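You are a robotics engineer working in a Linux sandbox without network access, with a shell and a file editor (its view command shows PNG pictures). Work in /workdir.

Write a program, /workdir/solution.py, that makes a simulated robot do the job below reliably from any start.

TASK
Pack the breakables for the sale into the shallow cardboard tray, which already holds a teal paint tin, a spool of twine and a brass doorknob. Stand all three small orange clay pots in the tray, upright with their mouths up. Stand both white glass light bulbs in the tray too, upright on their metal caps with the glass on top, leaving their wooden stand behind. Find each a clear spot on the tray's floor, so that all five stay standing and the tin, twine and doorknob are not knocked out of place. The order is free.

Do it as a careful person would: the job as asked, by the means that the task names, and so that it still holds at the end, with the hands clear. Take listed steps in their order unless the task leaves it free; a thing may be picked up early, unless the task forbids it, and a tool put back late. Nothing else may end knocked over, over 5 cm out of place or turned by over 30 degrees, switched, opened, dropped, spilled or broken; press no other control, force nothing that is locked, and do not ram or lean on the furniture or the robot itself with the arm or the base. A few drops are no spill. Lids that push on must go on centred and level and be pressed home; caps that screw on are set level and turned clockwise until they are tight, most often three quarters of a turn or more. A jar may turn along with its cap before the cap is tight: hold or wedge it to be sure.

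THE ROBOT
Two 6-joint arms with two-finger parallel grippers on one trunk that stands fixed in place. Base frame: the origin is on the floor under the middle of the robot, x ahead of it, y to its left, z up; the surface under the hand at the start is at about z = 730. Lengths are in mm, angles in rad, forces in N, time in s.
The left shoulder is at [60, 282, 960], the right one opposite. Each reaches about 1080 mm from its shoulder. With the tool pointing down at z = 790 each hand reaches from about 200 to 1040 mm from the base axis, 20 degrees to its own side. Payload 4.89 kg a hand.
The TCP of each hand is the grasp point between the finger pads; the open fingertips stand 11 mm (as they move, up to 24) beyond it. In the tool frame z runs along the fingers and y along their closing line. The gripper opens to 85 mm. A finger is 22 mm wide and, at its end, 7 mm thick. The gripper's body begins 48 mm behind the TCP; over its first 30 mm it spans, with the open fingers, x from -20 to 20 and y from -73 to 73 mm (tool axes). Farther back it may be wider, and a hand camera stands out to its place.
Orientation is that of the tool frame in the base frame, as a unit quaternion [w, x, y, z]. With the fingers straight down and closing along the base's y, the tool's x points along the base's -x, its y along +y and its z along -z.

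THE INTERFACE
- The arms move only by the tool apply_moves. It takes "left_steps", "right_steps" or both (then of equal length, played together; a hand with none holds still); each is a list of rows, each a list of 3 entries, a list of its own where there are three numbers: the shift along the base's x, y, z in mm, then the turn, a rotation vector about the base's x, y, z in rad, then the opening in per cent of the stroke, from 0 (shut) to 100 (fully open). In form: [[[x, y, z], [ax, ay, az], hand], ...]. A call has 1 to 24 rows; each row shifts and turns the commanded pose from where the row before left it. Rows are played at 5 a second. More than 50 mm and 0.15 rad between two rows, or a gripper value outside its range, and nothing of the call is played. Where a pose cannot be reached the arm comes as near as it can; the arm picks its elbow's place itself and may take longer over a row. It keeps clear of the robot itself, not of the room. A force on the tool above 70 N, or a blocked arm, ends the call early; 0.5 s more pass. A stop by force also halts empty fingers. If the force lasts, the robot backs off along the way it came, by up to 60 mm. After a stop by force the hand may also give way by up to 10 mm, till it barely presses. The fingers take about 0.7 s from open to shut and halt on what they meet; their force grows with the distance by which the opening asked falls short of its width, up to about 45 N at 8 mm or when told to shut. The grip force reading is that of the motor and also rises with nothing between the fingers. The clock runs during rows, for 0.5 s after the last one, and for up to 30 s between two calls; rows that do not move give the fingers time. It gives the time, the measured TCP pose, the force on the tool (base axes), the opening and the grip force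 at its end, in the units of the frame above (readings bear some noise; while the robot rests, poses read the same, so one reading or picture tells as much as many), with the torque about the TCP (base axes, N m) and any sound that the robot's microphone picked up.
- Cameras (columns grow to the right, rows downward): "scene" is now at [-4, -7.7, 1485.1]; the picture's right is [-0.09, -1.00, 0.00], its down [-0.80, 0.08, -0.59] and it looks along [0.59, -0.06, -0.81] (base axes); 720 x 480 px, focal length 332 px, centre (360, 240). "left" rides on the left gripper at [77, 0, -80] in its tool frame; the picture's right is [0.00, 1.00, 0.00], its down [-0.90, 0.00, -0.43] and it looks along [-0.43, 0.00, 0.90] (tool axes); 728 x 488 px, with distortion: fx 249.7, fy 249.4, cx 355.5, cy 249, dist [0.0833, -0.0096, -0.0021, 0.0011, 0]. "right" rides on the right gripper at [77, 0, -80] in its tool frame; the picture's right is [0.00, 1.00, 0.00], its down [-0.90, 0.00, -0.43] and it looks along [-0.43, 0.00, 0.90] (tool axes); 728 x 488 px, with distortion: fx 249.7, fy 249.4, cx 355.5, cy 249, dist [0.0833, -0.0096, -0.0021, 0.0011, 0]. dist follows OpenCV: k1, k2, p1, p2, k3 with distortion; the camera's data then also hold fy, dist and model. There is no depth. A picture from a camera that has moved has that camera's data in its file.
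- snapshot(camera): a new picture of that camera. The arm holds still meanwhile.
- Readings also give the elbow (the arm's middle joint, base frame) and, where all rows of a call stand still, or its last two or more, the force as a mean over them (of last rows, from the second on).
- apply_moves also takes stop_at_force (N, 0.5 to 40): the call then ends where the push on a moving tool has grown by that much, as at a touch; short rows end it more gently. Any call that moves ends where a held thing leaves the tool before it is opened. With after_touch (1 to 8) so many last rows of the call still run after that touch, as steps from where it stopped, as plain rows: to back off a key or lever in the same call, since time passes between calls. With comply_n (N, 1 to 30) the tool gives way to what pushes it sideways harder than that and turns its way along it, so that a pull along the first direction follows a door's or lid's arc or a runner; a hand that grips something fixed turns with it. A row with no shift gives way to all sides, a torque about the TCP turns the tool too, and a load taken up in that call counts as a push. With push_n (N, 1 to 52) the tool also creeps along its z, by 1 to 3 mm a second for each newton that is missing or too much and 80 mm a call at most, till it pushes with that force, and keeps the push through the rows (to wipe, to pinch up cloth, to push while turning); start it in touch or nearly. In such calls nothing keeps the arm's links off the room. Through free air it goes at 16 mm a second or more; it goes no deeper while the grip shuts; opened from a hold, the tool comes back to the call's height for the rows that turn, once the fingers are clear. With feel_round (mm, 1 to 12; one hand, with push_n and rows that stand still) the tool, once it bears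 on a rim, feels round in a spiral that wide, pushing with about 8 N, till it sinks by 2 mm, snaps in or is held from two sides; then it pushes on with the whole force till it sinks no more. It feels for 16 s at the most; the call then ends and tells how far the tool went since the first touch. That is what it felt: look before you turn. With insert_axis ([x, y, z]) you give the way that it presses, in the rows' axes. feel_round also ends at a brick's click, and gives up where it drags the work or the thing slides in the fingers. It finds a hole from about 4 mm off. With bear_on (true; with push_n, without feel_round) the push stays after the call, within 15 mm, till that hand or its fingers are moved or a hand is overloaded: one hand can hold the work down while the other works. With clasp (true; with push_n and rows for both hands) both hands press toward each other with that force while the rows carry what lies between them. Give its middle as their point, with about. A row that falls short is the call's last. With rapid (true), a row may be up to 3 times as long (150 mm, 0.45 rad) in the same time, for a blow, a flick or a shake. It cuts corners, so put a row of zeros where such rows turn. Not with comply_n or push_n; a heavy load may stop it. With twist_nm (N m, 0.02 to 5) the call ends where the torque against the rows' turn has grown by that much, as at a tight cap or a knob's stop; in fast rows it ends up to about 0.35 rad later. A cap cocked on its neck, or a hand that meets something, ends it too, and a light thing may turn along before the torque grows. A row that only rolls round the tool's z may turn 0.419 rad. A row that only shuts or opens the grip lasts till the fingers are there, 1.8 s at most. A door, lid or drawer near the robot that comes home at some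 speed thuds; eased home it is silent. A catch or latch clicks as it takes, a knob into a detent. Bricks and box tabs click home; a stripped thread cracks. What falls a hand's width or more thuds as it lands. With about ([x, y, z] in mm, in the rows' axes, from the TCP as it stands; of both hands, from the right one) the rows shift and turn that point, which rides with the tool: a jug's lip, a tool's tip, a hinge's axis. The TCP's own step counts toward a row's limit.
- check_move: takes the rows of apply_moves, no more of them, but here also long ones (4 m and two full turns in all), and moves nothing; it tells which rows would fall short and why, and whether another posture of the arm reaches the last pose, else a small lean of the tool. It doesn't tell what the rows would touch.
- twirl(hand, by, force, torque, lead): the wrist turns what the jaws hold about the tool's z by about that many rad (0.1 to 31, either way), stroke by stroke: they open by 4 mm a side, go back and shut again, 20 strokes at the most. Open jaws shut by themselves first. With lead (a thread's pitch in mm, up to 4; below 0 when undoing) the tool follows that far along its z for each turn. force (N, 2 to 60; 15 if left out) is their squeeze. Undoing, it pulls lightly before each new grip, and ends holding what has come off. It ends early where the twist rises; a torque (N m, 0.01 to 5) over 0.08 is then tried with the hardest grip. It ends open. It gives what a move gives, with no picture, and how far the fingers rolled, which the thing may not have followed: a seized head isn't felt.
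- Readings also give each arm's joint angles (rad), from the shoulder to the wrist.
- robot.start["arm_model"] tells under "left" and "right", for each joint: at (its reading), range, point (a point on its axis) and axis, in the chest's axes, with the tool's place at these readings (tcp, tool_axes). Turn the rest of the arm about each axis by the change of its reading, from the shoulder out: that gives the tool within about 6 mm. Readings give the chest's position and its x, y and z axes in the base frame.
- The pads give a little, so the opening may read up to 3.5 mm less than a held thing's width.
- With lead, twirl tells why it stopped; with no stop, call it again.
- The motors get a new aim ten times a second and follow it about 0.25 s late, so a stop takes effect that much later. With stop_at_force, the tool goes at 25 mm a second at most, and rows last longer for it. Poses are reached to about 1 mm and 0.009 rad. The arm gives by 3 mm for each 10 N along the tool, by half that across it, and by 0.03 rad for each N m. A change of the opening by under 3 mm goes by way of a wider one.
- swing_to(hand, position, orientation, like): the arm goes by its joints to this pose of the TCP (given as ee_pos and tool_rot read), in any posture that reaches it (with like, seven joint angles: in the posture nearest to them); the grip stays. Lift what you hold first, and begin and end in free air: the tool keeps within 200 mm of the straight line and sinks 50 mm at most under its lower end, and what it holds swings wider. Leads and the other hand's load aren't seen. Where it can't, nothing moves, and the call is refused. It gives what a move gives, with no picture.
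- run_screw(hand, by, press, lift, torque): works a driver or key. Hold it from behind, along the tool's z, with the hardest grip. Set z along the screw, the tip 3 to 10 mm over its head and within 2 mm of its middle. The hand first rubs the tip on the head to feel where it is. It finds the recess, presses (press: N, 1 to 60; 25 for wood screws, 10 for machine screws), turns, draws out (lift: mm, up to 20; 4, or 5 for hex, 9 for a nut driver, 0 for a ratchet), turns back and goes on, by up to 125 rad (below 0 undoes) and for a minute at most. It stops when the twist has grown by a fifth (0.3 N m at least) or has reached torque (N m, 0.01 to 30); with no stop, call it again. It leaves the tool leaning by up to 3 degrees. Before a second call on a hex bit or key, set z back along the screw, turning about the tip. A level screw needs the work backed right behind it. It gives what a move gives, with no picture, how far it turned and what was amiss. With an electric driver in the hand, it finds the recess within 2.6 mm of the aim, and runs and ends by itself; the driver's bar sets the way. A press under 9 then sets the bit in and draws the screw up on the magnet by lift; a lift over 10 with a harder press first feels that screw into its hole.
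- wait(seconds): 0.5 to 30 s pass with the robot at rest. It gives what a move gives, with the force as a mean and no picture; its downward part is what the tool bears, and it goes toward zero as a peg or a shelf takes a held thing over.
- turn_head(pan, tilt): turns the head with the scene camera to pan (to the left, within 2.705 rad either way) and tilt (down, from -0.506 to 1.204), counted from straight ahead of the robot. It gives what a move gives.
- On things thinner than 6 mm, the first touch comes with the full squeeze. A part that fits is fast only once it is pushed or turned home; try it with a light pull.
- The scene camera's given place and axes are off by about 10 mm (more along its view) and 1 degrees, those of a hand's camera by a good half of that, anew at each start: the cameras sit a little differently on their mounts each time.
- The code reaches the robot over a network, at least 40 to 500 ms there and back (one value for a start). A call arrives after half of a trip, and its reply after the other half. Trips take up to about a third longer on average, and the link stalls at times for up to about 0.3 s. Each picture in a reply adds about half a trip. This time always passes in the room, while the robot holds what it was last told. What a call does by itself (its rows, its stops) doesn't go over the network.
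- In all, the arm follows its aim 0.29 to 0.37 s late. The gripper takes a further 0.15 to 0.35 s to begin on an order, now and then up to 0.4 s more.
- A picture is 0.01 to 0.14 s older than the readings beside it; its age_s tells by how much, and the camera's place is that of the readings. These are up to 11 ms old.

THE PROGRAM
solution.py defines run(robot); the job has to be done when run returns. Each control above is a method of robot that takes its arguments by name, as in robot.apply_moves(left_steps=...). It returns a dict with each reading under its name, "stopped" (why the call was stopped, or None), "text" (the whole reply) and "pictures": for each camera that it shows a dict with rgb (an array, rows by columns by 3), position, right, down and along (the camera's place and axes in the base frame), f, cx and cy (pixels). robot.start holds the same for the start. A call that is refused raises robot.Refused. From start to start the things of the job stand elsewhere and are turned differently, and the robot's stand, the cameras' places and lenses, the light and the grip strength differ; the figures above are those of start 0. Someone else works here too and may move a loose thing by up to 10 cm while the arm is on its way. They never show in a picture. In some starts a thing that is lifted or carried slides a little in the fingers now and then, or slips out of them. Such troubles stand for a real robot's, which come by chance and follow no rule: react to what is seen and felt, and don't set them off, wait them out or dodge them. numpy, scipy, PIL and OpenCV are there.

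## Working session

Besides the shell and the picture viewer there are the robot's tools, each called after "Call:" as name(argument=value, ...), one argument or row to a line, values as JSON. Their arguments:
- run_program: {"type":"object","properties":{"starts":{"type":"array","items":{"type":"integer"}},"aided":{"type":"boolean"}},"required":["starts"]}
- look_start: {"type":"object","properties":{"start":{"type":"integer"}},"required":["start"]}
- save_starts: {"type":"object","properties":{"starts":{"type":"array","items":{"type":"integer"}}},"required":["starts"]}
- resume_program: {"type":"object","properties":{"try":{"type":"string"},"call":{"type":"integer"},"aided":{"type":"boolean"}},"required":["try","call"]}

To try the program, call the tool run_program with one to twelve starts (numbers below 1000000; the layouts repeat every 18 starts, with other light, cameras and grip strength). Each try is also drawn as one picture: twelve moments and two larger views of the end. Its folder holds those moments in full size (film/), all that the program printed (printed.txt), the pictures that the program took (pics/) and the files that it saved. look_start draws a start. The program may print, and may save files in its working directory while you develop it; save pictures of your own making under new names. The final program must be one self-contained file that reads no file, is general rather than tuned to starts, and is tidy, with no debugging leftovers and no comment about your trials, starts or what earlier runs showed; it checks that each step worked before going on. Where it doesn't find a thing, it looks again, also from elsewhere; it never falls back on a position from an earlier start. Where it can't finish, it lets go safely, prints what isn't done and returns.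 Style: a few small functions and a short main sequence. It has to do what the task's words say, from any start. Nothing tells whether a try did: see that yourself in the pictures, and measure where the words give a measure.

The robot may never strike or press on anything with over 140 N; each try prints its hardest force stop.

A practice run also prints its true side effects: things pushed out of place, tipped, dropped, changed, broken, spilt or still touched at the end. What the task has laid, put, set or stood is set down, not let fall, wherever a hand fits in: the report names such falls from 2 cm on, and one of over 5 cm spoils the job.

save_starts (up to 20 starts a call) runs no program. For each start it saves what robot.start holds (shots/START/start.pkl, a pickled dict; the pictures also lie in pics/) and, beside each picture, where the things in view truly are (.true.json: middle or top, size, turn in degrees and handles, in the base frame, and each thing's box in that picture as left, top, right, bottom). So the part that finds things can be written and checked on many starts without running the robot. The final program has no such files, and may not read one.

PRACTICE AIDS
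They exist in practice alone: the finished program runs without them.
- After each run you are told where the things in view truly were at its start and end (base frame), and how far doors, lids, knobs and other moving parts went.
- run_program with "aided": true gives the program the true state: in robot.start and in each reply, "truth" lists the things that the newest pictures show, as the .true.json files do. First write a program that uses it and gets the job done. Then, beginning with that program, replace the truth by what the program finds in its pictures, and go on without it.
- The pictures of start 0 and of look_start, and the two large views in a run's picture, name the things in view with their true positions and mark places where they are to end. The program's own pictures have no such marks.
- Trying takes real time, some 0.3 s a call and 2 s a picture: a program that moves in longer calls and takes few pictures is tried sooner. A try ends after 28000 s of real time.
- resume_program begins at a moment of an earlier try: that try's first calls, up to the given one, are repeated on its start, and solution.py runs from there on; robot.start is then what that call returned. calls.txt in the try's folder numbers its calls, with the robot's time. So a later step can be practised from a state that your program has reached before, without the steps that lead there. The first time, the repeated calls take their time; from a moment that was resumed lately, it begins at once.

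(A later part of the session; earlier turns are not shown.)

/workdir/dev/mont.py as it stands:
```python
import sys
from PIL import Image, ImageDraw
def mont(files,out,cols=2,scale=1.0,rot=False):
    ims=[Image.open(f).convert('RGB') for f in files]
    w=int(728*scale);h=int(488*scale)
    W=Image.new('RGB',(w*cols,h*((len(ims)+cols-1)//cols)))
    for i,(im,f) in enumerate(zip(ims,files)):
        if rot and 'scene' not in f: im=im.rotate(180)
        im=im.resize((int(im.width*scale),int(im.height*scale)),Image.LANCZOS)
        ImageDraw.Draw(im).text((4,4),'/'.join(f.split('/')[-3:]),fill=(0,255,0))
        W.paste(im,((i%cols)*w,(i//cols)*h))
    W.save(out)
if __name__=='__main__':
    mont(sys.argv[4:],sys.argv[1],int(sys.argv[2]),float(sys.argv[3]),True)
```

```bash
cd /workdir && cp dev/sol.py dev/sol_v6.py && cp dev/sol.py solution.py && wc -l solution.py && ls runs | tail -15 && cat dev/l.sh && dev/l.sh runs/050_start7012 220
```

```text
796 solution.py
047_start7010
048_start7000
048_start7001
048_start7002
048_start7003
048_start7008
048_start7009
049_start7001
049_start7005
049_start7008
049_start7010
049_start7011
050_start7001
050_start7005
050_start7012
#!/bin/bash
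# short log: plans, confirms, downs, failures; runs of failed checks are counted
awk '/ check /{n++; next} /^  #/ && !/held thing/{next} /^tray/{next} /^know/{k=$0; if (f) print; f=0; next} {if(n) print "  (" n " checks failed)"; n=0; if ($1=="failed"||$2=="False") f=1; print} END{if(n) print "  (" n " checks failed)"; print k}' $1/log.txt | sed 's/STOP.*//; s/  */ /g; s/\. / /g; s/\.\]/]/g' | cut -c1-${2:-260}
STAGE (4, 'bulb', 'in', 'side')
plan right pot (0, 0, 58) gc 0.0 [ 412 -546 788] zyx [-30 30 0] c-9.7 -> [ 515 -158 792] zyx [90 30 -0] c-4.3 pot 0.00 [ 515 -158 734]
confirm 0.96 [0.5 0 0 ]
down True [-0.23 0.43 0.6 ] 75.5
plan left pot (0, 0, 58) gc 0.0 [575 149 788] zyx [-20 -30 0] c-9.7 -> [491 23 792] zyx [-60 -30 0] c-8.6 pot 0.00 [491 23 734]
confirm 0.95 [-1.5 1.5 0 ]
down True [1.02 0.15 0.9 ] 75.2
plan left pot (0, 0, 58) gc 0.0 [403 348 788] zyx [-10 30 0] c-9.7 -> [467 -72 792] zyx [-40 30 -0] c-1.8 pot 0.00 [467 -72 734]
confirm 0.05 [12.5 9 0 ]
failed pick [431.9 342.3 839.4] 85.2
know [403 348] | tin 0.70 [ 593 -225 734]; knob 0.56 [ 518 -242 734]; twine 0.49 [ 453 -236 734]; bulb 0.93 [952 22 738]; bulb 0.86 [950 -59 738]; pot 0.92 [ 514 -159 734]; pot 0.85 [492 23 734]; pot 0.93 [486 356 730]
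plan left pot (0, 0, 58) gc 0.0 [486 356 788] zyx [ 0 30 0] c-9.8 -> [463 -72 792] zyx [-40 30 -0] c-1.8 pot 0.00 [463 -72 734]
confirm 0.96 [1 0.5 0 ]
 #113 t226.3 left [486.9, 356.4, 817.4] w 62.5 F [0.0, 0.2, -0.5] g 0.5 
failed carry [486.9 356.4 817.4] 62.5
know [487 356] | tin 0.70 [ 593 -225 734]; knob 0.60 [ 516 -240 734]; twine 0.46 [ 453 -237 734]; bulb 0.93 [952 22 738]; bulb 0.86 [950 -59 738]; pot 0.92 [ 514 -159 734]; pot 0.86 [492 23 734]; pot 0.94 [484 368 730]
plan left pot (0, 0, 58) gc 0.0 [484 368 788] zyx [ 0 30 0] c-9.9 -> [463 -75 792] zyx [-20 30 -0] c-3.5 pot 0.00 [463 -75 734]
confirm 0.96 [1 0.5 0 ]
down True [-0.01 0.53 1.3 ] 77.8
plan left bulb (0, 0, 73) gc 0 [952 22 811] zyx [-40 -32 0] c-8.8 -> [588 3 807] zyx [-40 -32 0] c-9.7 bulb 0.00 [588 3 734]
confirm 0.71 [-3.5 -1.5 0 ]
down True [ 0.11 -0.13 1 ] 58.5
STAGE goal bulb 0.00 [ 517 -105 747] tilt 77 [0.97 0.06 0.22]
confirm 0.61 [-0.5 -0.5 0 ]
down True [ 0.03 0.08 -0.42] 58.9
STAGE over
tumbled at [582 -95 808] bulb 0.98 [ 517 -103 747] tilt 77 [0.97 0.12 0.22]
bare (array([ 520.5 , -516.87, 730 ]), np.float64(147.85127662620977))
 (4 checks failed)
plan right bulb (0, 0, 73) gc 15.5 [588 -94 763] zyx [13 14 13] c4.4 -> [ 520 -517 803] zyx [-40 -62 -0] c-7.4 bulb 0.00 [ 520 -517 730]
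confirm 1.00 [0.5 1 0 ]
 #225 t477.1 right [588.1, -94.3, 934.1] w 48.8 F [0.1, -0.2, -0.4] g 0.0 
failed carry [588.1 -94.3 934.1] 48.8
tumbled at [596 -82 808] bulb 0.85 [595 -82 850] tilt 177 [-0.03 0.04 -1 ]
know [588 -94] | tin 0.78 [ 594 -224 734]; knob 0.70 [ 517 -240 734]; twine 0.55 [ 451 -235 734]; pot 0.92 [ 514 -156 734]; pot 0.90 [463 -72 734]; pot 0.83 [493 25 734]; bulb 1.00 [589 3 734]; bulb 0.85 [595 -82 850] ti
tumbled at [592 -78 772] bulb 0.85 [584 -84 851] tilt 173 [ 0.1 0.08 -0.99]
bare (array([546.5 , 277.13, 730 ]), np.float64(165.5294535724685))
 (35 checks failed)
bare (array([ 520.5 , -518.87, 730 ]), np.float64(147.5127113166862))
no plan bulb 0.85 [584 -84 851] tilt 173 [ 0.1 0.08 -0.99]
know [526 -99] | tin 0.77 [ 593 -224 734]; knob 0.71 [ 517 -239 734]; twine 0.53 [ 451 -235 734]; pot 0.90 [ 514 -157 734]; pot 0.85 [462 -72 734]; pot 0.77 [493 25 734]; bulb 1.00 [589 3 734]; bulb 0.85 [584 -84 851] ti
```

```bash
cd /workdir && sed -n 1,420p solution.py
```

```text
"""Stand three clay pots and two light bulbs on clear spots of the cardboard tray.

Lengths are in mm and places in the robot's base frame; angles are in degrees.
"""
import functools
import itertools
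from collections import namedtuple
from dataclasses import dataclass, replace

import cv2
import numpy as np
from scipy import ndimage, optimize
from scipy.spatial.transform import Rotation

UP = np.array([0.0, 0.0, 1.0])
TABLE = 730.0
FLOOR, RIM = TABLE + 4, TABLE + 55  # of the tray
TRAY = np.array([115.0, 175.0])  # half of its inside
CRUISE = TABLE + 210  # an empty hand clears everything at this height
WANTED = {"pot": 3, "bulb": 2}
ATTEMPTS = 16  # at taking a thing to the tray, in all
RESIDENTS = ("tin", "knob", "twine")  # what the tray already holds
PROFILES = {  # (height, radius) along each thing's axis; of a bulb only the glass
    "pot": [(0, 26), (56, 37), (56, 42), (71, 42)],
    "bulb": [(27, 12), (42, 15), (78, 30.5), (101, 21), (109, 1)],
    "tin": [(0, 43), (90, 43), (90, 45), (99, 45)],
    "twine": [(0, 35), (60, 35)],
    "knob": [(0, 25), (6, 25), (10, 10), (28, 10), (42, 25), (54, 22), (60, 5)],
}
MIDDLE = {"pot": 45, "bulb": 78, "tin": 80, "twine": 50, "knob": 45}
LEVELS = {"pot": [TABLE], "bulb": [TABLE, TABLE + 8]}  # outside the tray: the table, the bulbs' stand
RESTING = {"pot": (82, 26), "bulb": (77, 13)}  # on its side: the tilt of its axis, the height of its foot
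SURE = {"pot": 0.55, "bulb": 0.7}  # share of an outline that must be seen to believe in the thing
SURVEY = [  # of the left hand, mirrored for the right: place, heading, lean
    ((520, 280, 950), -55, -10),
    ((500, 440, 950), 45, 5),
    ((520, 440, 1030), 0, -10),
]
SWEEP = [np.array([x, y, RIM]) for y in (0, 350, -350, 650, -650, 175, -175) for x in (900, 650, 400)]


class Stuck(Exception):
    """The job cannot go on."""


# ---------------------------------------------------------------- geometry

def unit(vector):
    return vector / np.linalg.norm(vector, axis=-1, keepdims=True)


def about(axis, degrees):
    return Rotation.from_euler(axis, degrees, degrees=True).as_matrix()


def pointing(heading=0, lean=0):
    """Tool axes with the fingers down, leaning towards the heading."""
    return about("z", heading) @ about("y", -lean) @ np.diag([-1.0, 1.0, -1.0])


def angle_between(turn, other):
    return np.degrees(Rotation.from_matrix(turn @ other.T).magnitude())


def frame_along(axis):
    """The level frame, tipped the shortest way to have its z along axis."""
    return Rotation.align_vectors([axis], [UP])[0].as_matrix()


def grid(centre, half, z, step):
    x, y = (c + step * np.arange(-(h // step), h // step + 1) for c, h in zip(centre, np.broadcast_to(half, 2)))
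    return np.stack(np.broadcast_arrays(x[:, None], y[None, :], float(z)), -1)


def hand_parts(width):
    """Points that fill the pads, knuckles, palm, body and camera, in the tool frame."""
    inner, tip = width / 2, 24 - 13 * (width / 85) ** 2
    boxes = [
        ((-11, 11), (inner, inner + 10), (tip - 38, tip)),
        ((-11, 11), (-inner - 10, -inner), (tip - 38, tip)),
        ((-16, 16), (-inner - 30, inner + 30), (-50, tip - 46)),
        ((-20, 20), (-73, 73), (-78, -48)),
        ((-53, 37), (-45, 45), (-200, -82)),
        ((60, 100), (-16, 16), (-120, -80)),
    ]
    fill = lambda low, high: np.linspace(low, high, min(int((high - low) / 8) + 2, 12))
    return [np.array(list(itertools.product(*(fill(*side) for side in box)))) for box in boxes]


@dataclass(eq=False)
class Thing:
    kind: str
    foot: np.ndarray
    axis: np.ndarray
    score: float = 0.0

    @property
    def middle(self):
        return self.foot + MIDDLE[self.kind] * self.axis

    @property
    def upright(self):
        return self.axis[2] > 0.98

    @property
    def radius(self):
        return max(radius for _, radius in PROFILES[self.kind])

    def rings(self):
        height, radius = np.array(PROFILES[self.kind], float).T[:, :, None, None]
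        angle = np.linspace(0, 2 * np.pi, 32, endpoint=False)
        circle = np.column_stack([np.cos(angle), np.sin(angle)]) @ frame_along(self.axis).T[:2]
        return self.foot + height * self.axis + radius * circle

    def distance(self, points):
        """About how far the points lie outside the thing."""
        height, radius = np.array(PROFILES[self.kind], float).T
        along = (points - self.foot) @ self.axis
        out = np.linalg.norm(points - self.foot - along[..., None] * self.axis, axis=-1)
        return np.maximum(out - np.interp(along, height, radius), np.maximum(-along, along - height[-1]))

    def outline(self, eye):
        """Points round the silhouette as it is seen from eye, and their outward normals."""
        rays = self.rings() - eye
        sight = rays.mean((0, 1))
        plane = frame_along(unit(sight)).T[:2]
        flat = rays @ plane.T * (sight @ sight / (rays @ sight))[..., None]
        mask = np.zeros((400, 400), np.uint8)
        for pair in zip(flat, flat[1:]):
            cv2.fillConvexPoly(mask, cv2.convexHull(np.int32(np.vstack(pair) * 16 + 1600.5)), 1, shift=3)
        border = max(cv2.findContours(mask, cv2.RETR_EXTERNAL, cv2.CHAIN_APPROX_NONE)[0], key=len)[:, 0]
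        border = ndimage.gaussian_filter1d((border - 200) / 2, 3, axis=0, mode="wrap")
        normals = unit(np.roll(border, -2, 0) - np.roll(border, 2, 0))[:, ::-1] * [-1, 1]
        some = np.linspace(0, len(border), 64, endpoint=False).astype(int)
        return eye + sight + border[some] @ plane, normals[some] @ plane


def on_side(kind, point, heading, level):
    """A thing that rests on its side on a level, with its middle over the point."""
    tilt, height = RESTING[kind]
    axis = about("z", heading) @ about("y", tilt) @ UP
    return Thing(kind, np.array([*(point - MIDDLE[kind] * axis)[:2], level + height]), axis)


@dataclass
class Tray:
    centre: np.ndarray
    yaw: float
    score: float

    def local(self, points):
        return ((points - self.centre) @ about("z", self.yaw))[..., :2]

    def outside(self, points):
        """How far the points lie outside the inner faces of the walls."""
        return (np.abs(self.local(points)) - TRAY).max(-1)

    def distance(self, points):
        return np.maximum(np.abs(self.outside(points) - 2) - 3, points[..., 2] - RIM)


# ------------------------------------------------------------------ seeing

def ramp(value, zero, one):
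    return np.clip((value - zero) / (one - zero), 0, 1)


def band_pass(image, fine, coarse):
    return cv2.GaussianBlur(image, (0, 0), fine) - cv2.GaussianBlur(image, (0, 0), coarse)


def colour_maps(rgb):
    """How much each pixel looks like each thing, with the light's colour taken out."""
    red, green, blue = np.log(cv2.GaussianBlur(rgb.astype(np.float32), (0, 0), 0.7) + 6).transpose(2, 0, 1)
    bright = green > np.percentile(green, 70)
    a, b, light = (c - np.median(c[bright]) for c in (red - green, green - blue, green))
    return {
        "pot": ramp(a - b / 2, 0.12, 0.29) * ramp(a - b / 2, 0.9, 0.6) * ramp(b, -0.05, 0.08),
        "bulb": 4 * ramp(light - np.maximum(2 * a + 3 * b, -3 * (a + b + 0.4)), -1.3, 0.8),
        "tin": ramp(-a - b, -0.1, 0.25),
        "twine": ramp(b - 1.2 * a, 0.04, 0.18) * ramp(b - a, 0.7, 0.45),
        "knob": ramp(b - a, 0.35, 0.7),
        "rim": light - a - b,
        "light": light,
    }


class View:
    """A picture as colour maps, with its camera corrected by mount (a shift and a turn)."""

    def __init__(self, picture, mount=np.zeros(6), hidden=()):
        self.picture = picture
        self.seat(mount)
        self.maps = colour_maps(np.asarray(picture["rgb"]))
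        for part, image in itertools.product(hidden, self.maps.values()):
            cv2.fillConvexPoly(image, cv2.convexHull(self.pixels(part).astype(np.int32)), np.nan)

    def seat(self, mount):
        axes = np.column_stack([self.picture[key] for key in ("right", "down", "along")])
        self.eye = self.picture["position"] + axes @ mount[:3]
        self.axes = axes @ Rotation.from_rotvec(mount[3:]).as_matrix()

    def pixels(self, points):
        lens = self.picture
        local = (points - self.eye) @ self.axes
        x, y = (np.clip(local[..., k] / np.maximum(local[..., 2], 1e-3), -2, 2) for k in (0, 1))
        k1, k2, p1, p2, k3 = lens.get("dist", np.zeros(5))
        r2 = np.minimum(x * x + y * y, 4)
        gain = 1 + r2 * (k1 + r2 * (k2 + r2 * k3))
        u = lens["f"] * (x * gain + 2 * p1 * x * y + p2 * (r2 + 2 * x * x)) + lens["cx"]
        v = lens.get("fy", lens["f"]) * (y * gain + 2 * p2 * x * y + p1 * (r2 + 2 * y * y)) + lens["cy"]
        return np.stack([u, v], -1).astype(np.float32)

    def sample(self, name, points):
        """A map's values at the points; NaN where they are not in view."""
        return cv2.remap(self.maps[name], self.pixels(points), None, cv2.INTER_LINEAR, borderValue=np.nan)


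def seen_mean(values):
    return np.nansum(values, 0) / np.maximum(np.isfinite(values).sum(0), 1)


def best(fits):
    return max(fits, key=lambda fit: fit.score)


def table_matches(first, second):
    """Pairs of places where the two views put the same patch of the table."""
    plane = grid((first.eye + second.eye)[:2] / 2, 400, TABLE, 1)
    images = [np.nan_to_num(view.sample("light", plane)) for view in (first, second)]
    one, other = (np.clip(band_pass(image, 1.5, 10), -0.25, 0.25) for image in images)
    peak = lambda m: (m[0] - m[2]) / (2 * (m[0] - 2 * m[1] + m[2]) - 1e-9)
    pairs = []
    for r, c in itertools.product(range(50, 750, 25), repeat=2):
        patch = one[r - 20:r + 21, c - 20:c + 21]
        if patch.std() > 0.015:
            match = cv2.matchTemplate(other[r - 48:r + 49, c - 48:c + 49], patch, cv2.TM_CCOEFF_NORMED)
            i, j = np.unravel_index(match.argmax(), match.shape)
            if match[i, j] > 0.75 and 0 < i < 56 and 0 < j < 56:
                shift = [i - 28 + peak(match[i - 1:i + 2, j]), j - 28 + peak(match[i, j - 1:j + 2]), 0]
                pairs.append([plane[r, c], plane[r, c] + shift])
    return np.reshape(pairs, (-1, 2, 3))


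def calibrate(views):
    """Find the mount that makes one camera's views agree on the table's grain, and apply it."""
    sights = []
    for pair in itertools.combinations(views, 2):
        places = table_matches(*pair)
        sights.append([(view, (places[:, k] - view.eye) @ view.axes) for k, view in enumerate(pair)])

    def on_table(view, rays):
        rays = rays @ view.axes.T
        return (view.eye + rays * (TABLE - view.eye[2]) / rays[:, 2:])[:, :2].ravel()

    def misfit(mount):
        for view in views:
            view.seat(mount)
        return np.concatenate([on_table(*a) - on_table(*b) for a, b in sights] + [mount / scale / 20])

    mount, scale = np.zeros(6), np.repeat([1, 0.002], 3)
    for tolerance in (4, 1.5, 0.5):
        mount = optimize.least_squares(misfit, mount, loss="cauchy", f_scale=tolerance, x_scale=scale).x
    misfit(mount)
    return mount


def bare_table(views, centre):
    """The middle and the radius of the widest round patch where two views, side by side, agree on the table's grain."""
    plane = grid(centre[:2], 220, TABLE, 2)
    images = [np.nan_to_num(view.sample("light", plane)) for view in views]
    one, other = (ndimage.gaussian_filter(image, 1.5, order=(0, 1)) for image in images)
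    alike = cv2.GaussianBlur(3 * one * other - one**2 - other**2, (0, 0), 5) > 1e-6
    depth = 2 * ndimage.distance_transform_edt(np.pad(alike, 1))[1:-1, 1:-1]
    return plane.reshape(-1, 3)[depth.argmax()], depth.max()


def find_tray(views, centre, span, step, yaws):
    """The rectangle within span of centre that best follows the inner edge of a light rim."""
    found = []
    for yaw in yaws:
        plane = grid((0, 0), TRAY + span + 9, RIM, step) @ about("z", yaw).T + [*centre[:2], 0]
        maps, score = np.array([view.sample("rim", plane) for view in views]), 0
        for axis, sign in itertools.product((0, 1), (1, -1)):
            at = lambda image, mm: np.roll(image, -sign * round(mm / step), axis - 2)
            edge = seen_mean(np.tanh(3 * (at(maps, 3) - at(maps, -3))))
            score += at(ndimage.uniform_filter1d(edge, int(2 * TRAY[1 - axis] / step) | 1, 1 - axis), TRAY[axis]) / 4
        score[np.linalg.norm(plane[..., :2] - centre[:2], axis=-1) > span] = -1
        found.append(Tray(plane.reshape(-1, 3)[score.argmax()], yaw, score.max()))
    return best(found)


def agreement(views, thing, shifts=np.zeros((1, 3)), blur=1.8):
    """For each shift of the thing, the share of its outline that runs along a border of its colour."""
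    total = seen = 0
    for view in views:
        points, normals = thing.outline(view.eye)
        reach = normals * max(blur, np.linalg.norm(thing.middle - view.eye) / 170)
        inner, outer = (view.sample(thing.kind, points + side + shifts[:, None]) for side in (-reach, reach))
        total = total + np.nansum(np.tanh(2 * (inner - outer)), 1) / len(points)
        seen = seen + np.isfinite(inner - outer).mean(1)
    return total / np.maximum(seen, 0.75 * min(len(views), 2))


def slide(views, thing, stages=((33, 3), (21, 3), (4, 1), (1, 0.25))):
    """The thing, shifted on its level to where it agrees best with the views."""
    for span, step in stages:
        shifts = grid((0, 0), span, 0, step).reshape(-1, 3)
        scores = agreement(views, thing, shifts)
        thing = replace(thing, foot=thing.foot + shifts[scores.argmax()], score=scores.max())
    return thing


def standing(views, kind, point, levels):
    """The best fit near point of a thing that stands upright on one of the levels."""
    return best(slide(views, Thing(kind, np.array([*point[:2], z]), UP)) for z in levels)


def polish(views, thing):
    """The thing, shifted and tipped freely to where it agrees best with the views."""
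    def moved(change):
        axis = unit(frame_along(thing.axis) @ [*change[3:] / 50, 1])
        return Thing(thing.kind, thing.middle + change[:3] - MIDDLE[thing.kind] * axis, axis)

    change = np.zeros(5)
    for blur in (5, 1.8):
        simplex = change + 1.5 * blur * np.eye(6, 5)
        result = optimize.minimize(lambda c: -agreement(views, moved(c), blur=blur)[0], change, method="Nelder-Mead",
                                   options={"initial_simplex": simplex, "xatol": 0.3, "fatol": 0.002})
        change = result.x
    return replace(moved(change), score=-result.fun)


def lying(views, guess, level):
    """The best fit near the guess of a thing that rests on its side on a level."""
    headings = np.degrees(np.arctan2(guess.axis[1], guess.axis[0])) + np.arange(-12, 13, 2)
    things = [on_side(guess.kind, guess.middle, heading, level) for heading in headings]
    return best(slide(views, thing, ((9, 1.5), (1, 0.5))) for thing in things)


def tumbled(views, kind, point, level):
    """The best fit near point of a thing that has fallen: flat on the level, unless it clearly leans or stands."""
    shifts = np.vstack([grid((0, 0), 20, z, 5).reshape(-1, 3) for z in range(0, 61, 12)])
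    tries = []
    for tilt, count in ((0, 1), (28, 8), (55, 14), (80, 18), (180, 1)):
        for heading in np.arange(count) * 360 / count:
            axis = about("z", heading) @ about("y", tilt) @ UP
            thing = Thing(kind, point - MIDDLE[kind] * axis, axis)
            thing.foot += (level - min(thing.rings()[..., 2].min(), thing.foot[2])) * UP
            scores = agreement(views, thing, shifts, blur=5)
            tries.append(replace(thing, foot=thing.foot + shifts[scores.argmax()], score=scores.max()))
    tries.sort(key=lambda thing: -thing.score)
    free = best(polish(views, thing) for thing in tries[:3])
    resting = lying(views, free, level)
    if kind == "pot":
        upturned = Thing(kind, np.array([*point[:2], level + PROFILES[kind][-1][0]]), -UP)
        resting = best([resting, slide(views, upturned)])
    sunk = free.rings()[..., 2].min() < level - 20
    return resting if sunk or resting.score > free.score - 0.1 else free


def blobs(views, kind, centre, half, z, count):
    """The places at height z that stand out most in the thing's colour."""
    plane = grid(centre[:2], half, z, 4)
    mean = seen_mean(np.array([view.sample(kind, plane) for view in views])).astype(np.float32)
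    blob = band_pass(mean, 4.5, 10)
    peaks = (blob == ndimage.maximum_filter(blob, 9)) & (blob > 0.03)
    return plane[peaks][np.argsort(-blob[peaks])[:count]]


def find_resident(views, tray, kind):
    points = [tray.centre, *blobs(views, kind, tray.centre, TRAY, FLOOR + MIDDLE[kind], 4)]
    return best(standing(views, kind, point, [FLOOR]) for point in points)


# ------------------------------------------------------------------ moving

class Arm:
    def __init__(self, robot, side):
        self.robot, self.side = robot, side
        self.sign = 1 if side == "left" else -1
        self.base = np.array([60, 380 * self.sign])
        self.mount, self.opening, self.stopped = np.zeros(6), 85.0, None
        self.read(robot.start)

    def read(self, reply):
        w, x, y, z = reply[self.side + "_tool_rot"]
        self.turn = Rotation.from_quat([x, y, z, w]).as_matrix()
        self.place = np.array(reply[self.side + "_ee_pos"], float)
        self.width = reply[self.side + "_width"]

    def bearing(self, point):
        """The heading and the distance of a point, as seen from the arm's base."""
        x, y = point[:2] - self.base
        return np.degrees(np.arctan2(y, x)), np.hypot(x, y)

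    def row(self, start, end, parts=1):
        spin = Rotation.from_matrix(end[1] @ start[1].T).as_rotvec()
        return [((end[0] - start[0]) / parts).tolist(), (spin / parts).tolist(), self.opening / 0.85]

    def play(self, rows=(), **options):
        """Play the rows, then pause, so that the arm and the fingers are at rest when they are read."""
        rows = [*rows] + [[[0, 0, 0], [0, 0, 0], self.opening / 0.85]] * 2
        for first in range(0, len(rows), 24):
            reply = self.robot.apply_moves(**{self.side + "_steps": rows[first:first + 24]}, **options)
            self.read(reply)
            self.stopped = reply["stopped"]
            if self.stopped:
                break

    def move(self, place, turn=None, step=45, **options):
        """Go straight to a pose; False if the hand was stopped or fell short."""
        start, end = (self.place, self.turn), (np.asarray(place, float), self.turn if turn is None else turn)
        shift, spin, _ = self.row(start, end)
        parts = int(max(np.linalg.norm(shift) / step, np.linalg.norm(spin) / 0.14)) + 1
        self.play([self.row(start, end, parts)] * parts, **options)
        return not self.stopped and np.linalg.norm(self.place - end[0]) < 12 and angle_between(self.turn, end[1]) < 4

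    def grip(self, opening):
        self.opening = opening
```

```bash
cd /workdir && sed -n 420,800p dev/sol.py
```

```text
        self.opening = opening
        self.play()

    def reaches(self, poses):
        poses = [(self.place, self.turn), *poses]
        rows = [self.row(*pair) for pair in zip(poses, poses[1:])]
        try:
            return "every row is in reach" in self.robot.check_move(**{self.side + "_steps": rows})["text"]
        except self.robot.Refused:
            return False

    def rise(self, z=CRUISE):
        return self.place[2] > z - 5 or self.move([*self.place[:2], z])

    def travel(self, place, turn):
        """Take the empty hand to a pose above everything, or as near to it as the arm can."""
        self.rise()
        self.move(place, turn)
        if self.stopped:
            raise Stuck(f"the {self.side} arm was stopped on its way")

    def park(self):
        self.travel([480, 480 * self.sign, 1020], pointing())

    def look(self):
        """A view from the hand, once it has come to rest, with the fingers masked out."""
        self.play()
        picture = self.robot.snapshot(camera=self.side)["pictures"][self.side]
        parts = [(part - part.mean(0)) * 1.25 + part.mean(0) for part in hand_parts(self.width)[:4]]
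        return View(picture, self.mount, [self.place + part @ self.turn.T for part in parts])

    def study(self, point):
        """Two views of a point from above, from either side of it."""
        heading, distance = self.bearing(point)
        slant = np.clip((distance - 660) / 5.5, 0, 45)
        heading, views = heading if slant else 0, []
        turn = pointing(heading, slant - 10)
        eye = point - 350 * pointing(heading, slant)[:, 2]
        self.opening = 85
        for side in (80 * self.sign, -80 * self.sign):
            self.travel(eye + turn @ [-77, side, 80], turn)
            views.append(self.look())
        return views


# ------------------------------------------------------------------ knowing

class Bench:
    """The two arms, and what is known of the tray and the things."""

    def __init__(self, robot):
        self.robot = robot
        self.arms = [Arm(robot, "left"), Arm(robot, "right")]
        self.busy, self.tray, self.things = None, None, []
        self.homes = {}  # where in the tray its residents first stood
        self.placed = []  # where in the tray something was set down
        self.touched = set()  # the kinds that may no longer stand upright
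        self.failed = []  # poses of the hand that did not work

    def use(self, arm):
        """Make room for an arm by parking the other."""
        if self.busy not in (None, arm):
            self.busy.park()
        self.busy = arm
        return arm

    def study(self, point):
        arm = self.busy if self.busy and abs(point[1]) < 150 else self.arms[int(point[1] < 0)]
        return self.use(arm).study(point)

    def in_tray(self, thing):
        return self.tray.outside(thing.middle) < 0

    def levels(self, kind, point):
        return [FLOOR] if self.tray.outside(point) < 0 else LEVELS[kind]

    def packed(self, thing):
        """Whether it stands upright in the tray where it was set down, rather than where it fell."""
        set_down = any(np.linalg.norm(self.tray.local(thing.foot) - spot) < 25 for spot in self.placed)
        return thing.kind in WANTED and thing.upright and self.in_tray(thing) and set_down

    def missing(self, kind):
        return WANTED[kind] - sum(thing.kind == kind for thing in self.things)

    def free(self, point):
        return all(thing.distance(point) > 10 for thing in self.things)

    def note(self, thing, known=False):
        """Believe in a good fit; of something new that lies among the table's clutter, only in a very good one."""
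        sure = thing.score > SURE[thing.kind] + (0 if known or thing.upright or self.in_tray(thing) else 0.13)
        if sure and self.missing(thing.kind) and self.free(thing.middle):
            self.things.append(thing)

    def update(self, views, centre, half):
        """Replace what is known of the pots and bulbs in an area by what the views show."""
        for kind in WANTED:
            old = [t for t in self.things if t.kind == kind and (abs(t.middle - centre)[:2] < half).all()]
            self.things = [thing for thing in self.things if thing not in old]
            points = [t.middle for t in old] + list(blobs(views, kind, centre, half, TABLE + MIDDLE[kind], 12))
            fits = [standing(views, kind, point, self.levels(kind, point)) for point in points]
            for thing in sorted(fits, key=lambda fit: -fit.score):
                self.note(thing)
            for index, point in enumerate(points[:len(old) + 5]):
                if kind in self.touched and self.missing(kind) and self.free(point):
                    self.note(tumbled(views, kind, point, self.levels(kind, point)[0]), known=index < len(old))

    def inspect(self):
        """Look into the tray from where it was last seen, or else from elsewhere, and note all that is in it."""
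        for point in [self.tray.centre, *SWEEP]:
            views = self.study(point)
            rough = find_tray(views, point, 200, 3, range(-45, 46, 3))
            tray = find_tray(views, rough.centre, 6, 1, rough.yaw + np.arange(-2, 2.1, 0.5))
            residents = [find_resident(views, tray, kind) for kind in RESIDENTS]
            if tray.score > 0.45 and all(thing.score > 0.2 for thing in residents):
                break
        else:
            raise Stuck("the tray with its tin, knob and twine was not found")
        self.tray, self.things = tray, residents + [thing for thing in self.things if thing.kind in WANTED]
        self.homes = self.homes or {thing.kind: tray.local(thing.foot) for thing in residents}
        self.update(views, tray.centre, np.array([150, 220]))

    def search(self, points=SWEEP):
        """Look over the table, part by part, till every pot and bulb is accounted for."""
        for point in points:
            if any(map(self.missing, WANTED)):
                self.update(self.study(point), point, np.array([190, 230]))

    def survey(self):
        """Calibrate the hand cameras, and take a first look for the tray and the breakables."""
        views = []
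        for arm in self.arms:
            for (x, y, z), heading, lean in SURVEY:
                arm.travel([x, y * arm.sign, z], pointing(heading * arm.sign, lean))
                views.append(arm.look())
            arm.mount = calibrate(views[-len(SURVEY):])
        scene = View(self.robot.snapshot(camera="scene")["pictures"]["scene"])
        self.tray = find_tray([scene], np.array([550, 0]), 300, 3, range(-45, 46, 3))
        self.update(views, np.array([700, 0, TABLE]), np.array([450, 700]))


# ----------------------------------------------------------------- planning

# A grasp in the frame of the upright thing, with the openings to come with, to ask for, and to exceed when holding,
# and the least room that the hand needs from the profiles, which are a little oversize.
Grasp = namedtuple("Grasp", "point turn wide shut held cost room", defaults=[1])
GRASPS = {
    "pot": [Grasp((0, 0, 58), pointing(0, lean), 85, 62, 68, abs(lean) / 5 - 6) for lean in (30, -30, 48, -48)]
    + [Grasp((0, 34.5 * side, 65), about("x", -10 * side) @ pointing(), 26, 0, 2, 14) for side in (1, -1)],
    "bulb": [Grasp((0, 0, 73), pointing(0, lean), 73, 49, 53, cost)
             for lean, cost in ((32, 0), (42, 8), (-42, 12), (-62, 16))],
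}
CROSS_GRASPS = {  # only for what has fallen over
    "pot": [Grasp((0, 0, 38), pointing(0, lean), 85, 52, 58, abs(lean) / 5, -1.5) for lean in (82, -82, 130, -130)],
    "bulb": [Grasp((0, 0, 73), pointing(0, lean), 73, 49, 53, abs(lean) / 4, -1.5) for lean in (62, 77, -77, 95, -95)],
}


@dataclass(eq=False)
class Hold:
    """A pose of the hand in which it has a thing in a given grasp."""
    thing: Thing
    grasp: Grasp
    place: np.ndarray
    turn: np.ndarray
    cost: float = 0.0

    @property
    def near(self):
        return self.place - (60 if self.thing.kind == "pot" else 75) * self.turn[:, 2]

    def route(self):
        """The poses on the way down to the thing and up with it, or the other way round."""
        above = lambda point: np.array([*point[:2], CRUISE])
        return [(point, self.turn) for point in (above(self.near), self.near, self.place, above(self.place))]


def lay_out(tray, things, count):
    """Spots for count more things that leave the widest gaps all round."""
    taken = np.array([tray.local(thing.middle) for thing in things])
    radii = np.array([thing.radius for thing in things])
    first, second = np.triu_indices(count, 1)

    def gaps(flat):
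        spots = flat.reshape(-1, 2)
        return np.concatenate([
            (TRAY - 38 - spots).ravel(), (TRAY - 38 + spots).ravel(),
            (np.linalg.norm(spots[:, None] - taken, axis=-1) - radii - 42).ravel(),
            np.linalg.norm(spots[first] - spots[second], axis=-1) - 84])

    rule = {"type": "ineq", "fun": lambda v: gaps(v[1:]) - v[0]}
    starts = np.random.default_rng(0).uniform(-TRAY + 40, TRAY - 40, (30, count, 2))
    tries = [optimize.minimize(lambda v: -v[0], np.r_[0, s.ravel()], constraints=rule).x[1:] for s in starts]
    widest = max(tries, key=lambda flat: gaps(flat).min())
    return [tray.centre + about("z", tray.yaw) @ [x, y, FLOOR - RIM] for x, y in widest.reshape(-1, 2)]


def clear_spots(bench, thing):
    """The thing on each spot left for it, nearest first. Bulbs get the far ones, where the hand leans over the pots."""
    settled = [t for t in bench.things if t.kind in RESIDENTS or bench.packed(t)]
    pots, bulbs = (count - sum(t.kind == kind for t in settled) for kind, count in WANTED.items())
    spots = sorted(lay_out(bench.tray, settled, pots + bulbs), key=lambda spot: spot[0])
    spots = sorted(spots[:pots] if thing.kind == "pot" else spots[pots:], key=lambda s: np.linalg.norm(s - thing.foot))
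    return [Thing(thing.kind, spot, UP) for spot in spots]


def stopovers(bench, thing):
    """The thing standing, or else lying, on a bare part of the table to either side of the tray."""
    side = np.array([0, np.copysign(380, thing.foot[1] - bench.tray.centre[1]), 0])
    for point in (bench.tray.centre + side, bench.tray.centre - side):
        place, radius = bare_table(bench.study(point), point)
        if radius > 70:
            yield Thing(thing.kind, place, UP)
            for heading in (180, 135, -135, 90, -90, 45, -45, 0):
                yield on_side(thing.kind, place, heading, TABLE)


def holds(bench, arm, thing, grasp, itself):
    """The best ways round the thing's axis to have it in this grasp: with room for the hand, and easy on the arm."""
    hand = np.vstack(hand_parts(grasp.wide))
    others = [t for t in bench.things if t is not itself and np.linalg.norm(t.middle - thing.middle) < 250]
    heading, distance = arm.bearing(thing.foot)
    easiest = pointing(heading, 30 if distance > 480 else -30)
    found = []
    for spin in range(0, 360, 10):
        frame = frame_along(thing.axis) @ about("z", spin)
        hold = Hold(thing, grasp, thing.foot + frame @ grasp.point, frame @ grasp.turn)
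        points = np.vstack([hold.place + hand @ hold.turn.T, (hold.place + hold.near) / 2 + hand @ hold.turn.T])
        room = min(points[:, 2].min() - FLOOR, *(t.distance(points).min() for t in [bench.tray, *others]))
        twist = angle_between(hold.turn, easiest)
        failures = sum(np.linalg.norm(f.place - hold.place) < 30 and angle_between(f.turn, hold.turn) < 35
                       for f in bench.failed)
        if room > grasp.room and twist < 120 and failures < 2:
            found.append(replace(hold, cost=twist / 15 - min(room, 10) + 8 * failures))
    return sorted(found, key=lambda hold: hold.cost)[:10]


def transfer(bench, thing, start, goals):
    """An arm, and its holds for taking the thing from start to the first goal that allows it; or None."""
    grasps = GRASPS[thing.kind] + ([] if start.upright else CROSS_GRASPS[thing.kind])
    for goal in goals:
        for arm in sorted(bench.arms, key=lambda arm: -arm.sign * (start.foot[1] + goal.foot[1] / 2)):
            pairs = [pair for grasp in grasps for pair in itertools.product(
                holds(bench, arm, start, grasp, thing), holds(bench, arm, goal, grasp, thing))]
            pairs.sort(key=lambda pair: pair[0].grasp.cost + pair[0].cost + pair[1].cost)
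            in_reach = functools.cache(lambda hold: bench.use(arm).reaches(hold.route()))
            for take, put in itertools.islice((pair for pair in pairs if all(map(in_reach, pair))), 20):
                if arm.reaches(take.route() + put.route()[::-1]):
                    return arm, take, put
    return None


def plan(bench, thing):
    """A transfer to a clear spot, or else to a stopover where the thing can be taken in a better grasp."""
    spots = clear_spots(bench, thing)
    helpful = (stopover for stopover in stopovers(bench, thing) if transfer(bench, thing, stopover, spots))
    return transfer(bench, thing, thing, spots) or transfer(bench, thing, thing, helpful)


def next_transfer(bench):
    """Whatever fell into the tray comes first, then the pots, then the bulbs, which tip most easily."""
    loose = [thing for thing in bench.things if thing.kind in WANTED and not bench.packed(thing)]
    loose.sort(key=lambda t: (not bench.in_tray(t), t.kind != "pot", t.foot[1] if t.kind == "pot" else -t.foot[1]))
    return next(filter(None, (plan(bench, thing) for thing in loose)), None)


# ------------------------------------------------------------------ handling

def holding(arm, grasp):
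    return arm.opening == grasp.shut and arm.width > grasp.held


def pick(arm, take):
    """Come close, check that the thing is still there, and close the fingers on it."""
    arm.opening = take.grasp.wide
    arm.travel(*take.route()[0])
    if not arm.move(take.near, take.turn, step=5, stop_at_force=8):
        return False
    seen = slide([arm.look()], take.thing, ((14, 2), (2, 0.5)))
    shift = seen.foot - take.thing.foot
    if seen.score < 0.4 or np.linalg.norm(shift) > 11:
        return False
    if np.linalg.norm(take.near + shift - arm.place) > 3:
        arm.move(take.near + shift, take.turn)
    if arm.move(take.place + shift, take.turn, step=5, stop_at_force=4):
        arm.grip(take.grasp.shut)
    return holding(arm, take.grasp)


def carry(bench, arm, to):
    """Lift the held thing clear of all on its way, and bring it over its place."""
    way = np.linspace(arm.place, to.place, 30)[:, :2]
    gap = lambda thing: np.linalg.norm(way - thing.middle[:2], axis=1).min() - thing.radius - to.thing.radius
    passed = [thing for thing in bench.things if gap(thing) < 12]
    z = max([TABLE + 65] + [t.rings()[..., 2].max() for t in passed]) + 30 + to.grasp.point[2]
    return (arm.move(arm.place + 30 * UP, step=10) and arm.rise(z)
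            and arm.move([*to.place[:2], z], to.turn) and holding(arm, to.grasp))


def lower(arm, place, turn):
    """Lower the held thing till it touches, slowly over the last stretch."""
    if arm.move(place + 10 * UP, turn, step=5, stop_at_force=3):
        arm.move(place - 20 * UP, turn, step=2, stop_at_force=2)


def set_down(arm, put):
    """Lower the held thing; True if it then rests on its spot.

    An early touch means that it has slid down in the fingers or has met something: a look tells which.
    """
    lower(arm, put.place, put.turn)
    early = arm.place[2] - put.place[2]
    if not holding(arm, put.grasp) or not -15 < early < 35:
        return False
    return early < 10 or slide([arm.look()], put.thing, ((8, 1),)).score > 0.3


def let_go(arm, grasp):
    arm.grip(grasp.wide)
    arm.move(arm.place - 55 * arm.turn[:, 2], step=15)
    arm.rise()


def stand_down(arm):
    """Set down whatever the hand may hold, and lift the hand clear."""
    if arm.width > arm.opening + 3:
        arm.move([*arm.place[:2], TABLE + 30], step=3, stop_at_force=2)
        arm.grip(min(arm.width + 14, 85))
    arm.rise()


def pack(bench, arm, take, put):
    """Take one thing to its place; if that goes wrong, put it back. Unless it is packed then, find it again."""
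    bench.things.remove(take.thing)
    bench.touched.add(take.thing.kind)
    taken = pick(arm, take)
    done = taken and carry(bench, arm, put) and set_down(arm, put)
    if not taken:
        bench.failed.append(take)
    elif not done and holding(arm, take.grasp):
        bench.failed.append(put)
        carry(bench, arm, take)
        lower(arm, np.array([*arm.place[:2], take.place[2]]), arm.turn)
    last_place = np.array([*(arm.place if taken else take.thing.middle)[:2], RIM])
    let_go(arm, take.grasp)
    if done and bench.in_tray(put.thing):
        bench.placed.append(bench.tray.local(put.thing.foot))
    else:
        bench.search([last_place])


def report(bench):
    for kind, count in WANTED.items():
        packed = sum(thing.kind == kind and bench.packed(thing) for thing in bench.things)
        print("Done:" if packed == count else "Not done:", f"{packed} of {count} {kind}s seen standing in the tray.")
    for thing in bench.things:
        if thing.kind in RESIDENTS and np.linalg.norm(bench.tray.local(thing.foot) - bench.homes[thing.kind]) > 30:
            print(f"The {thing.kind} is out of place.")


def run(robot):
    bench = Bench(robot)
    try:
        bench.survey()
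        bench.inspect()
        for _ in range(ATTEMPTS):
            bench.search()
            step = next_transfer(bench)
            if step is None:
                break
            pack(bench, *step)
            bench.inspect()
        bench.busy.park()
    except (Stuck, robot.Refused) as reason:
        print("Stopped:", reason)
        for arm in bench.arms:
            stand_down(arm)
    report(bench)
```

```bash
cd /workdir && ls runs/050_start7012 runs/050_start7012/film; ls runs/050_start7012/pics | tail -30; grep -n -A22 "^confirm 1.00" runs/050_start7012/log.txt | cut -c1-200; cat dev/audit.py
```

```text
runs/050_start7012:
calls.txt
film
film.png
log.txt
meta.json
pics
printed.txt
solution.py

runs/050_start7012/film:
00_0s.png
01_26s.png
02_53s.png
03_79s.png
04_109s.png
05_142s.png
06_190s.png
07_240s.png
08_300s.png
09_403s.png
10_526s.png
11_623s.png
210_left.json
210_left.png
219_right.json
219_right.png
235_right.json
235_right.png
238_right.json
238_right.png
241_right.json
241_right.png
245_right.json
245_right.png
259_right.json
259_right.png
270_right.json
270_right.png
273_right.json
273_right.png
276_right.json
276_right.png
280_right.json
280_right.png
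284_left.json
284_left.png
287_left.json
287_left.png
368_right.json
368_right.png
372_right.json
372_right.png
233:confirm 1.00 [0.5 1.  0. ]
234-  #221 t469.4 right [588.6, -94.0, 763.8] w 72.9 F [-0.3, -1.1, -0.8] g 0.1   | [(' pot', [514.0, -158.0, 769.0], 0), (' pot', [462.0, -74.0, 769.0], 0), (' pot', [493.0, 22.0, 769.0], 0), ('bulb'
235-  #222 t471.4 right [588.7, -94.0, 764.1] w 59.5 F [-0.9, 0.9, -0.3] g 21.8   | [(' pot', [514.0, -158.0, 769.0], 0), (' pot', [462.0, -74.0, 769.0], 0), (' pot', [493.0, 22.0, 769.0], 0), ('bulb'
236-  #223 t473.7 right [588.8, -93.6, 794.3] w 59.5 F [-0.5, -0.1, -0.2] g 22.5   | [(' pot', [514.0, -158.0, 769.0], 0), (' pot', [462.0, -74.0, 769.0], 0), (' pot', [493.0, 22.0, 769.0], 0), ('bulb
237-  #224 t476.0 right [588.0, -94.0, 934.6] w 48.8 F [-0.2, 0.1, -0.1] g 0.1   | [(' pot', [514.0, -158.0, 769.0], 0), (' pot', [462.0, -74.0, 769.0], 0), (' pot', [493.0, 22.0, 769.0], 0), ('bulb',
238-  #225 t477.1 right [588.1, -94.3, 934.1] w 48.8 F [0.1, -0.2, -0.4] g 0.0 STOP stopped in row 1 (right hand): the held thing left the tool; the commanded pose is now the  | [(' pot', [514.0, -158
239-failed carry [588.1 -94.3 934.1] 48.8
240-  #226 t478.9 right [588.0, -94.0, 934.5] w 73.0 F [-0.3, 1.1, -1.0] g 0.1   | [(' pot', [514.0, -158.0, 769.0], 0), (' pot', [462.0, -74.0, 769.0], 0), (' pot', [493.0, 22.0, 769.0], 0), ('bulb',
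241-  #227 t481.2 right [603.2, -103.2, 986.2] w 73.0 F [-0.2, -0.6, -0.7] g 0.1   | [(' pot', [514.0, -158.0, 769.0], 0), (' pot', [462.0, -74.0, 769.0], 0), (' pot', [493.0, 22.0, 769.0], 0), ('bulb
242-  #228 t483.3 right [650.7, -174.2, 1042.4] w 84.9 F [0.8, 0.1, 0.3] g 0.0   | [(' pot', [514.0, -158.0, 769.0], 0), (' pot', [462.0, -74.0, 769.0], 0), (' pot', [493.0, 22.0, 769.0], 0), ('bulb',
243-  #229 t484.8 right [650.7, -174.2, 1042.5] w 84.9 F [0.8, 0.3, 1.1] g 0.1   | [(' pot', [514.0, -158.0, 769.0], 0), (' pot', [462.0, -74.0, 769.0], 0), (' pot', [493.0, 22.0, 769.0], 0), ('bulb',
244-  #230 snap right
245-  #231 t487.6 right [650.4, -14.4, 1043.5] w 84.9 F [-0.3, -0.6, 0.2] g 0.1   | [(' pot', [514.0, -158.0, 769.0], 0), (' pot', [462.0, -74.0, 769.0], 0), (' pot', [493.0, 22.0, 769.0], 0), ('bulb'
246-  #232 t489.1 right [650.3, -14.5, 1043.5] w 84.9 F [-0.1, 0.0, -0.1] g 0.1   | [(' pot', [514.0, -158.0, 769.0], 0), (' pot', [462.0, -74.0, 769.0], 0), (' pot', [493.0, 22.0, 769.0], 0), ('bulb'
247-  #233 snap right
248-tumbled at [596. -82. 808.] bulb 0.85 [595. -82. 850.] tilt 177 [-0.03  0.04 -1.  ]
249-know [588. -94.] | tin 0.78 [ 594. -224.  734.]; knob 0.70 [ 517. -240.  734.]; twine 0.55 [ 451. -235.  734.]; pot 0.92 [ 514. -156.  734.]; pot 0.90 [463. -72. 734.]; pot 0.83 [493.  25. 734.]; 
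250-  #234 t493.5 right [588.6, -179.9, 1042.7] w 84.9 F [0.5, -0.5, -0.8] g 0.0   | [(' pot', [514.0, -158.0, 769.0], 0), (' pot', [462.0, -74.0, 769.0], 0), (' pot', [493.0, 22.0, 769.0], 0), ('bulb
251-  #235 t495.0 right [588.7, -179.9, 1042.7] w 84.9 F [0.5, -0.6, -0.1] g 0.0   | [(' pot', [514.0, -158.0, 769.0], 0), (' pot', [462.0, -74.0, 769.0], 0), (' pot', [493.0, 22.0, 769.0], 0), ('bulb
252-  #236 snap right
253-  #237 t497.9 right [587.0, -17.2, 1042.5] w 84.9 F [-0.2, -0.1, -0.6] g 0.0   | [(' pot', [514.0, -158.0, 769.0], 0), (' pot', [462.0, -74.0, 769.0], 0), (' pot', [493.0, 22.0, 769.0], 0), ('bulb
254-  #238 t499.4 right [587.0, -17.4, 1042.5] w 84.9 F [-0.2, 0.1, 0.3] g 0.0   | [(' pot', [514.0, -158.0, 769.0], 0), (' pot', [462.0, -74.0, 769.0], 0), (' pot', [493.0, 22.0, 769.0], 0), ('bulb',
255-  #239 snap right
import sys, glob, os, json, numpy as np
from PIL import Image, ImageDraw
dirs = sorted(sum((glob.glob('runs/%s_start*' % p) for p in sys.argv[1:]), []), key=lambda d: int(d.split('start')[1]))
ends, odd = [], []
for d in dirs:
    calls = [l.split() for l in open(d + '/calls.txt')]
    kinds = ''.join(c[3][0] for c in calls)
    pics = sorted(f for f in glob.glob(d + '/pics/*.png') if not os.path.basename(f).startswith('000'))
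    snaps = [i for i, k in enumerate(kinds) if k == 's']
    out = []
    for n, i in enumerate(snaps):
        if kinds[i-4:i] == 'caaa':      # the look before a grasp
            nxt = snaps[n+1] - i - 1
            out.append(nxt)
            if nxt < 11: odd.append((d, n, nxt, pics[n], pics[n+1]))
    print(d, len(calls), 'moves after each grasp look:', out, 'checks', kinds.count('c'))
    ends.append(pics[-1])
def sheet(files, out, cols, w, crop=None):
    ims = []
    for f in files:
        im = Image.open(f).convert('RGB').rotate(180)
        if crop: im = im.crop(crop)
        im = im.resize((w, int(w * im.height / im.width)), Image.LANCZOS)
        ImageDraw.Draw(im).text((3, 3), f.split('/')[1][4:] + ' ' + f.split('/')[-1][:3], fill=(0, 255, 0))
        ims.append(im)
    h = ims[0].height
    W = Image.new('RGB', (w * cols, h * -(-len(ims) // cols)))
    for i, im in enumerate(ims): W.paste(im, (i % cols * w, i // cols * h))
    W.save(out)
sheet(ends, 'v.png', 6, 260, (140, 110, 600, 400))
if odd: sheet([o[3] for o in odd], 'v2.png', 5, 300)
```

```bash
cd /workdir && python dev/mont.py v.png 2 1.0 runs/050_start7012/pics/219_right.png runs/050_start7012/pics/235_right.png runs/050_start7012/pics/238_right.png runs/050_start7012/pics/245_right.png; sed -n 236,238p runs/050_start7012/log.txt | cut -c1-700
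```

```text
  #223 t473.7 right [588.8, -93.6, 794.3] w 59.5 F [-0.5, -0.1, -0.2] g 22.5   | [(' pot', [514.0, -158.0, 769.0], 0), (' pot', [462.0, -74.0, 769.0], 0), (' pot', [493.0, 22.0, 769.0], 0), ('bulb', [588.0, 2.0, 784.0], 0), ('bulb', [565.0, -97.0, 787.0], 77)]
  #224 t476.0 right [588.0, -94.0, 934.6] w 48.8 F [-0.2, 0.1, -0.1] g 0.1   | [(' pot', [514.0, -158.0, 769.0], 0), (' pot', [462.0, -74.0, 769.0], 0), (' pot', [493.0, 22.0, 769.0], 0), ('bulb', [588.0, 2.0, 784.0], 0), ('bulb', [613.0, -83.0, 780.0], 125)]
  #225 t477.1 right [588.1, -94.3, 934.1] w 48.8 F [0.1, -0.2, -0.4] g 0.0 STOP stopped in row 1 (right hand): the held thing left the tool; the commanded pose is now the  | [(' pot', [514.0, -158.0, 769.0], 0), (' pot', [462.0, -74.0, 769.0], 0), (' pot', [493.0, 22.0, 769.0], 0), ('bulb', [588.0, 2.0, 784.0], 0), ('bulb', [613.0, -83.0, 780.0], 125)]
```

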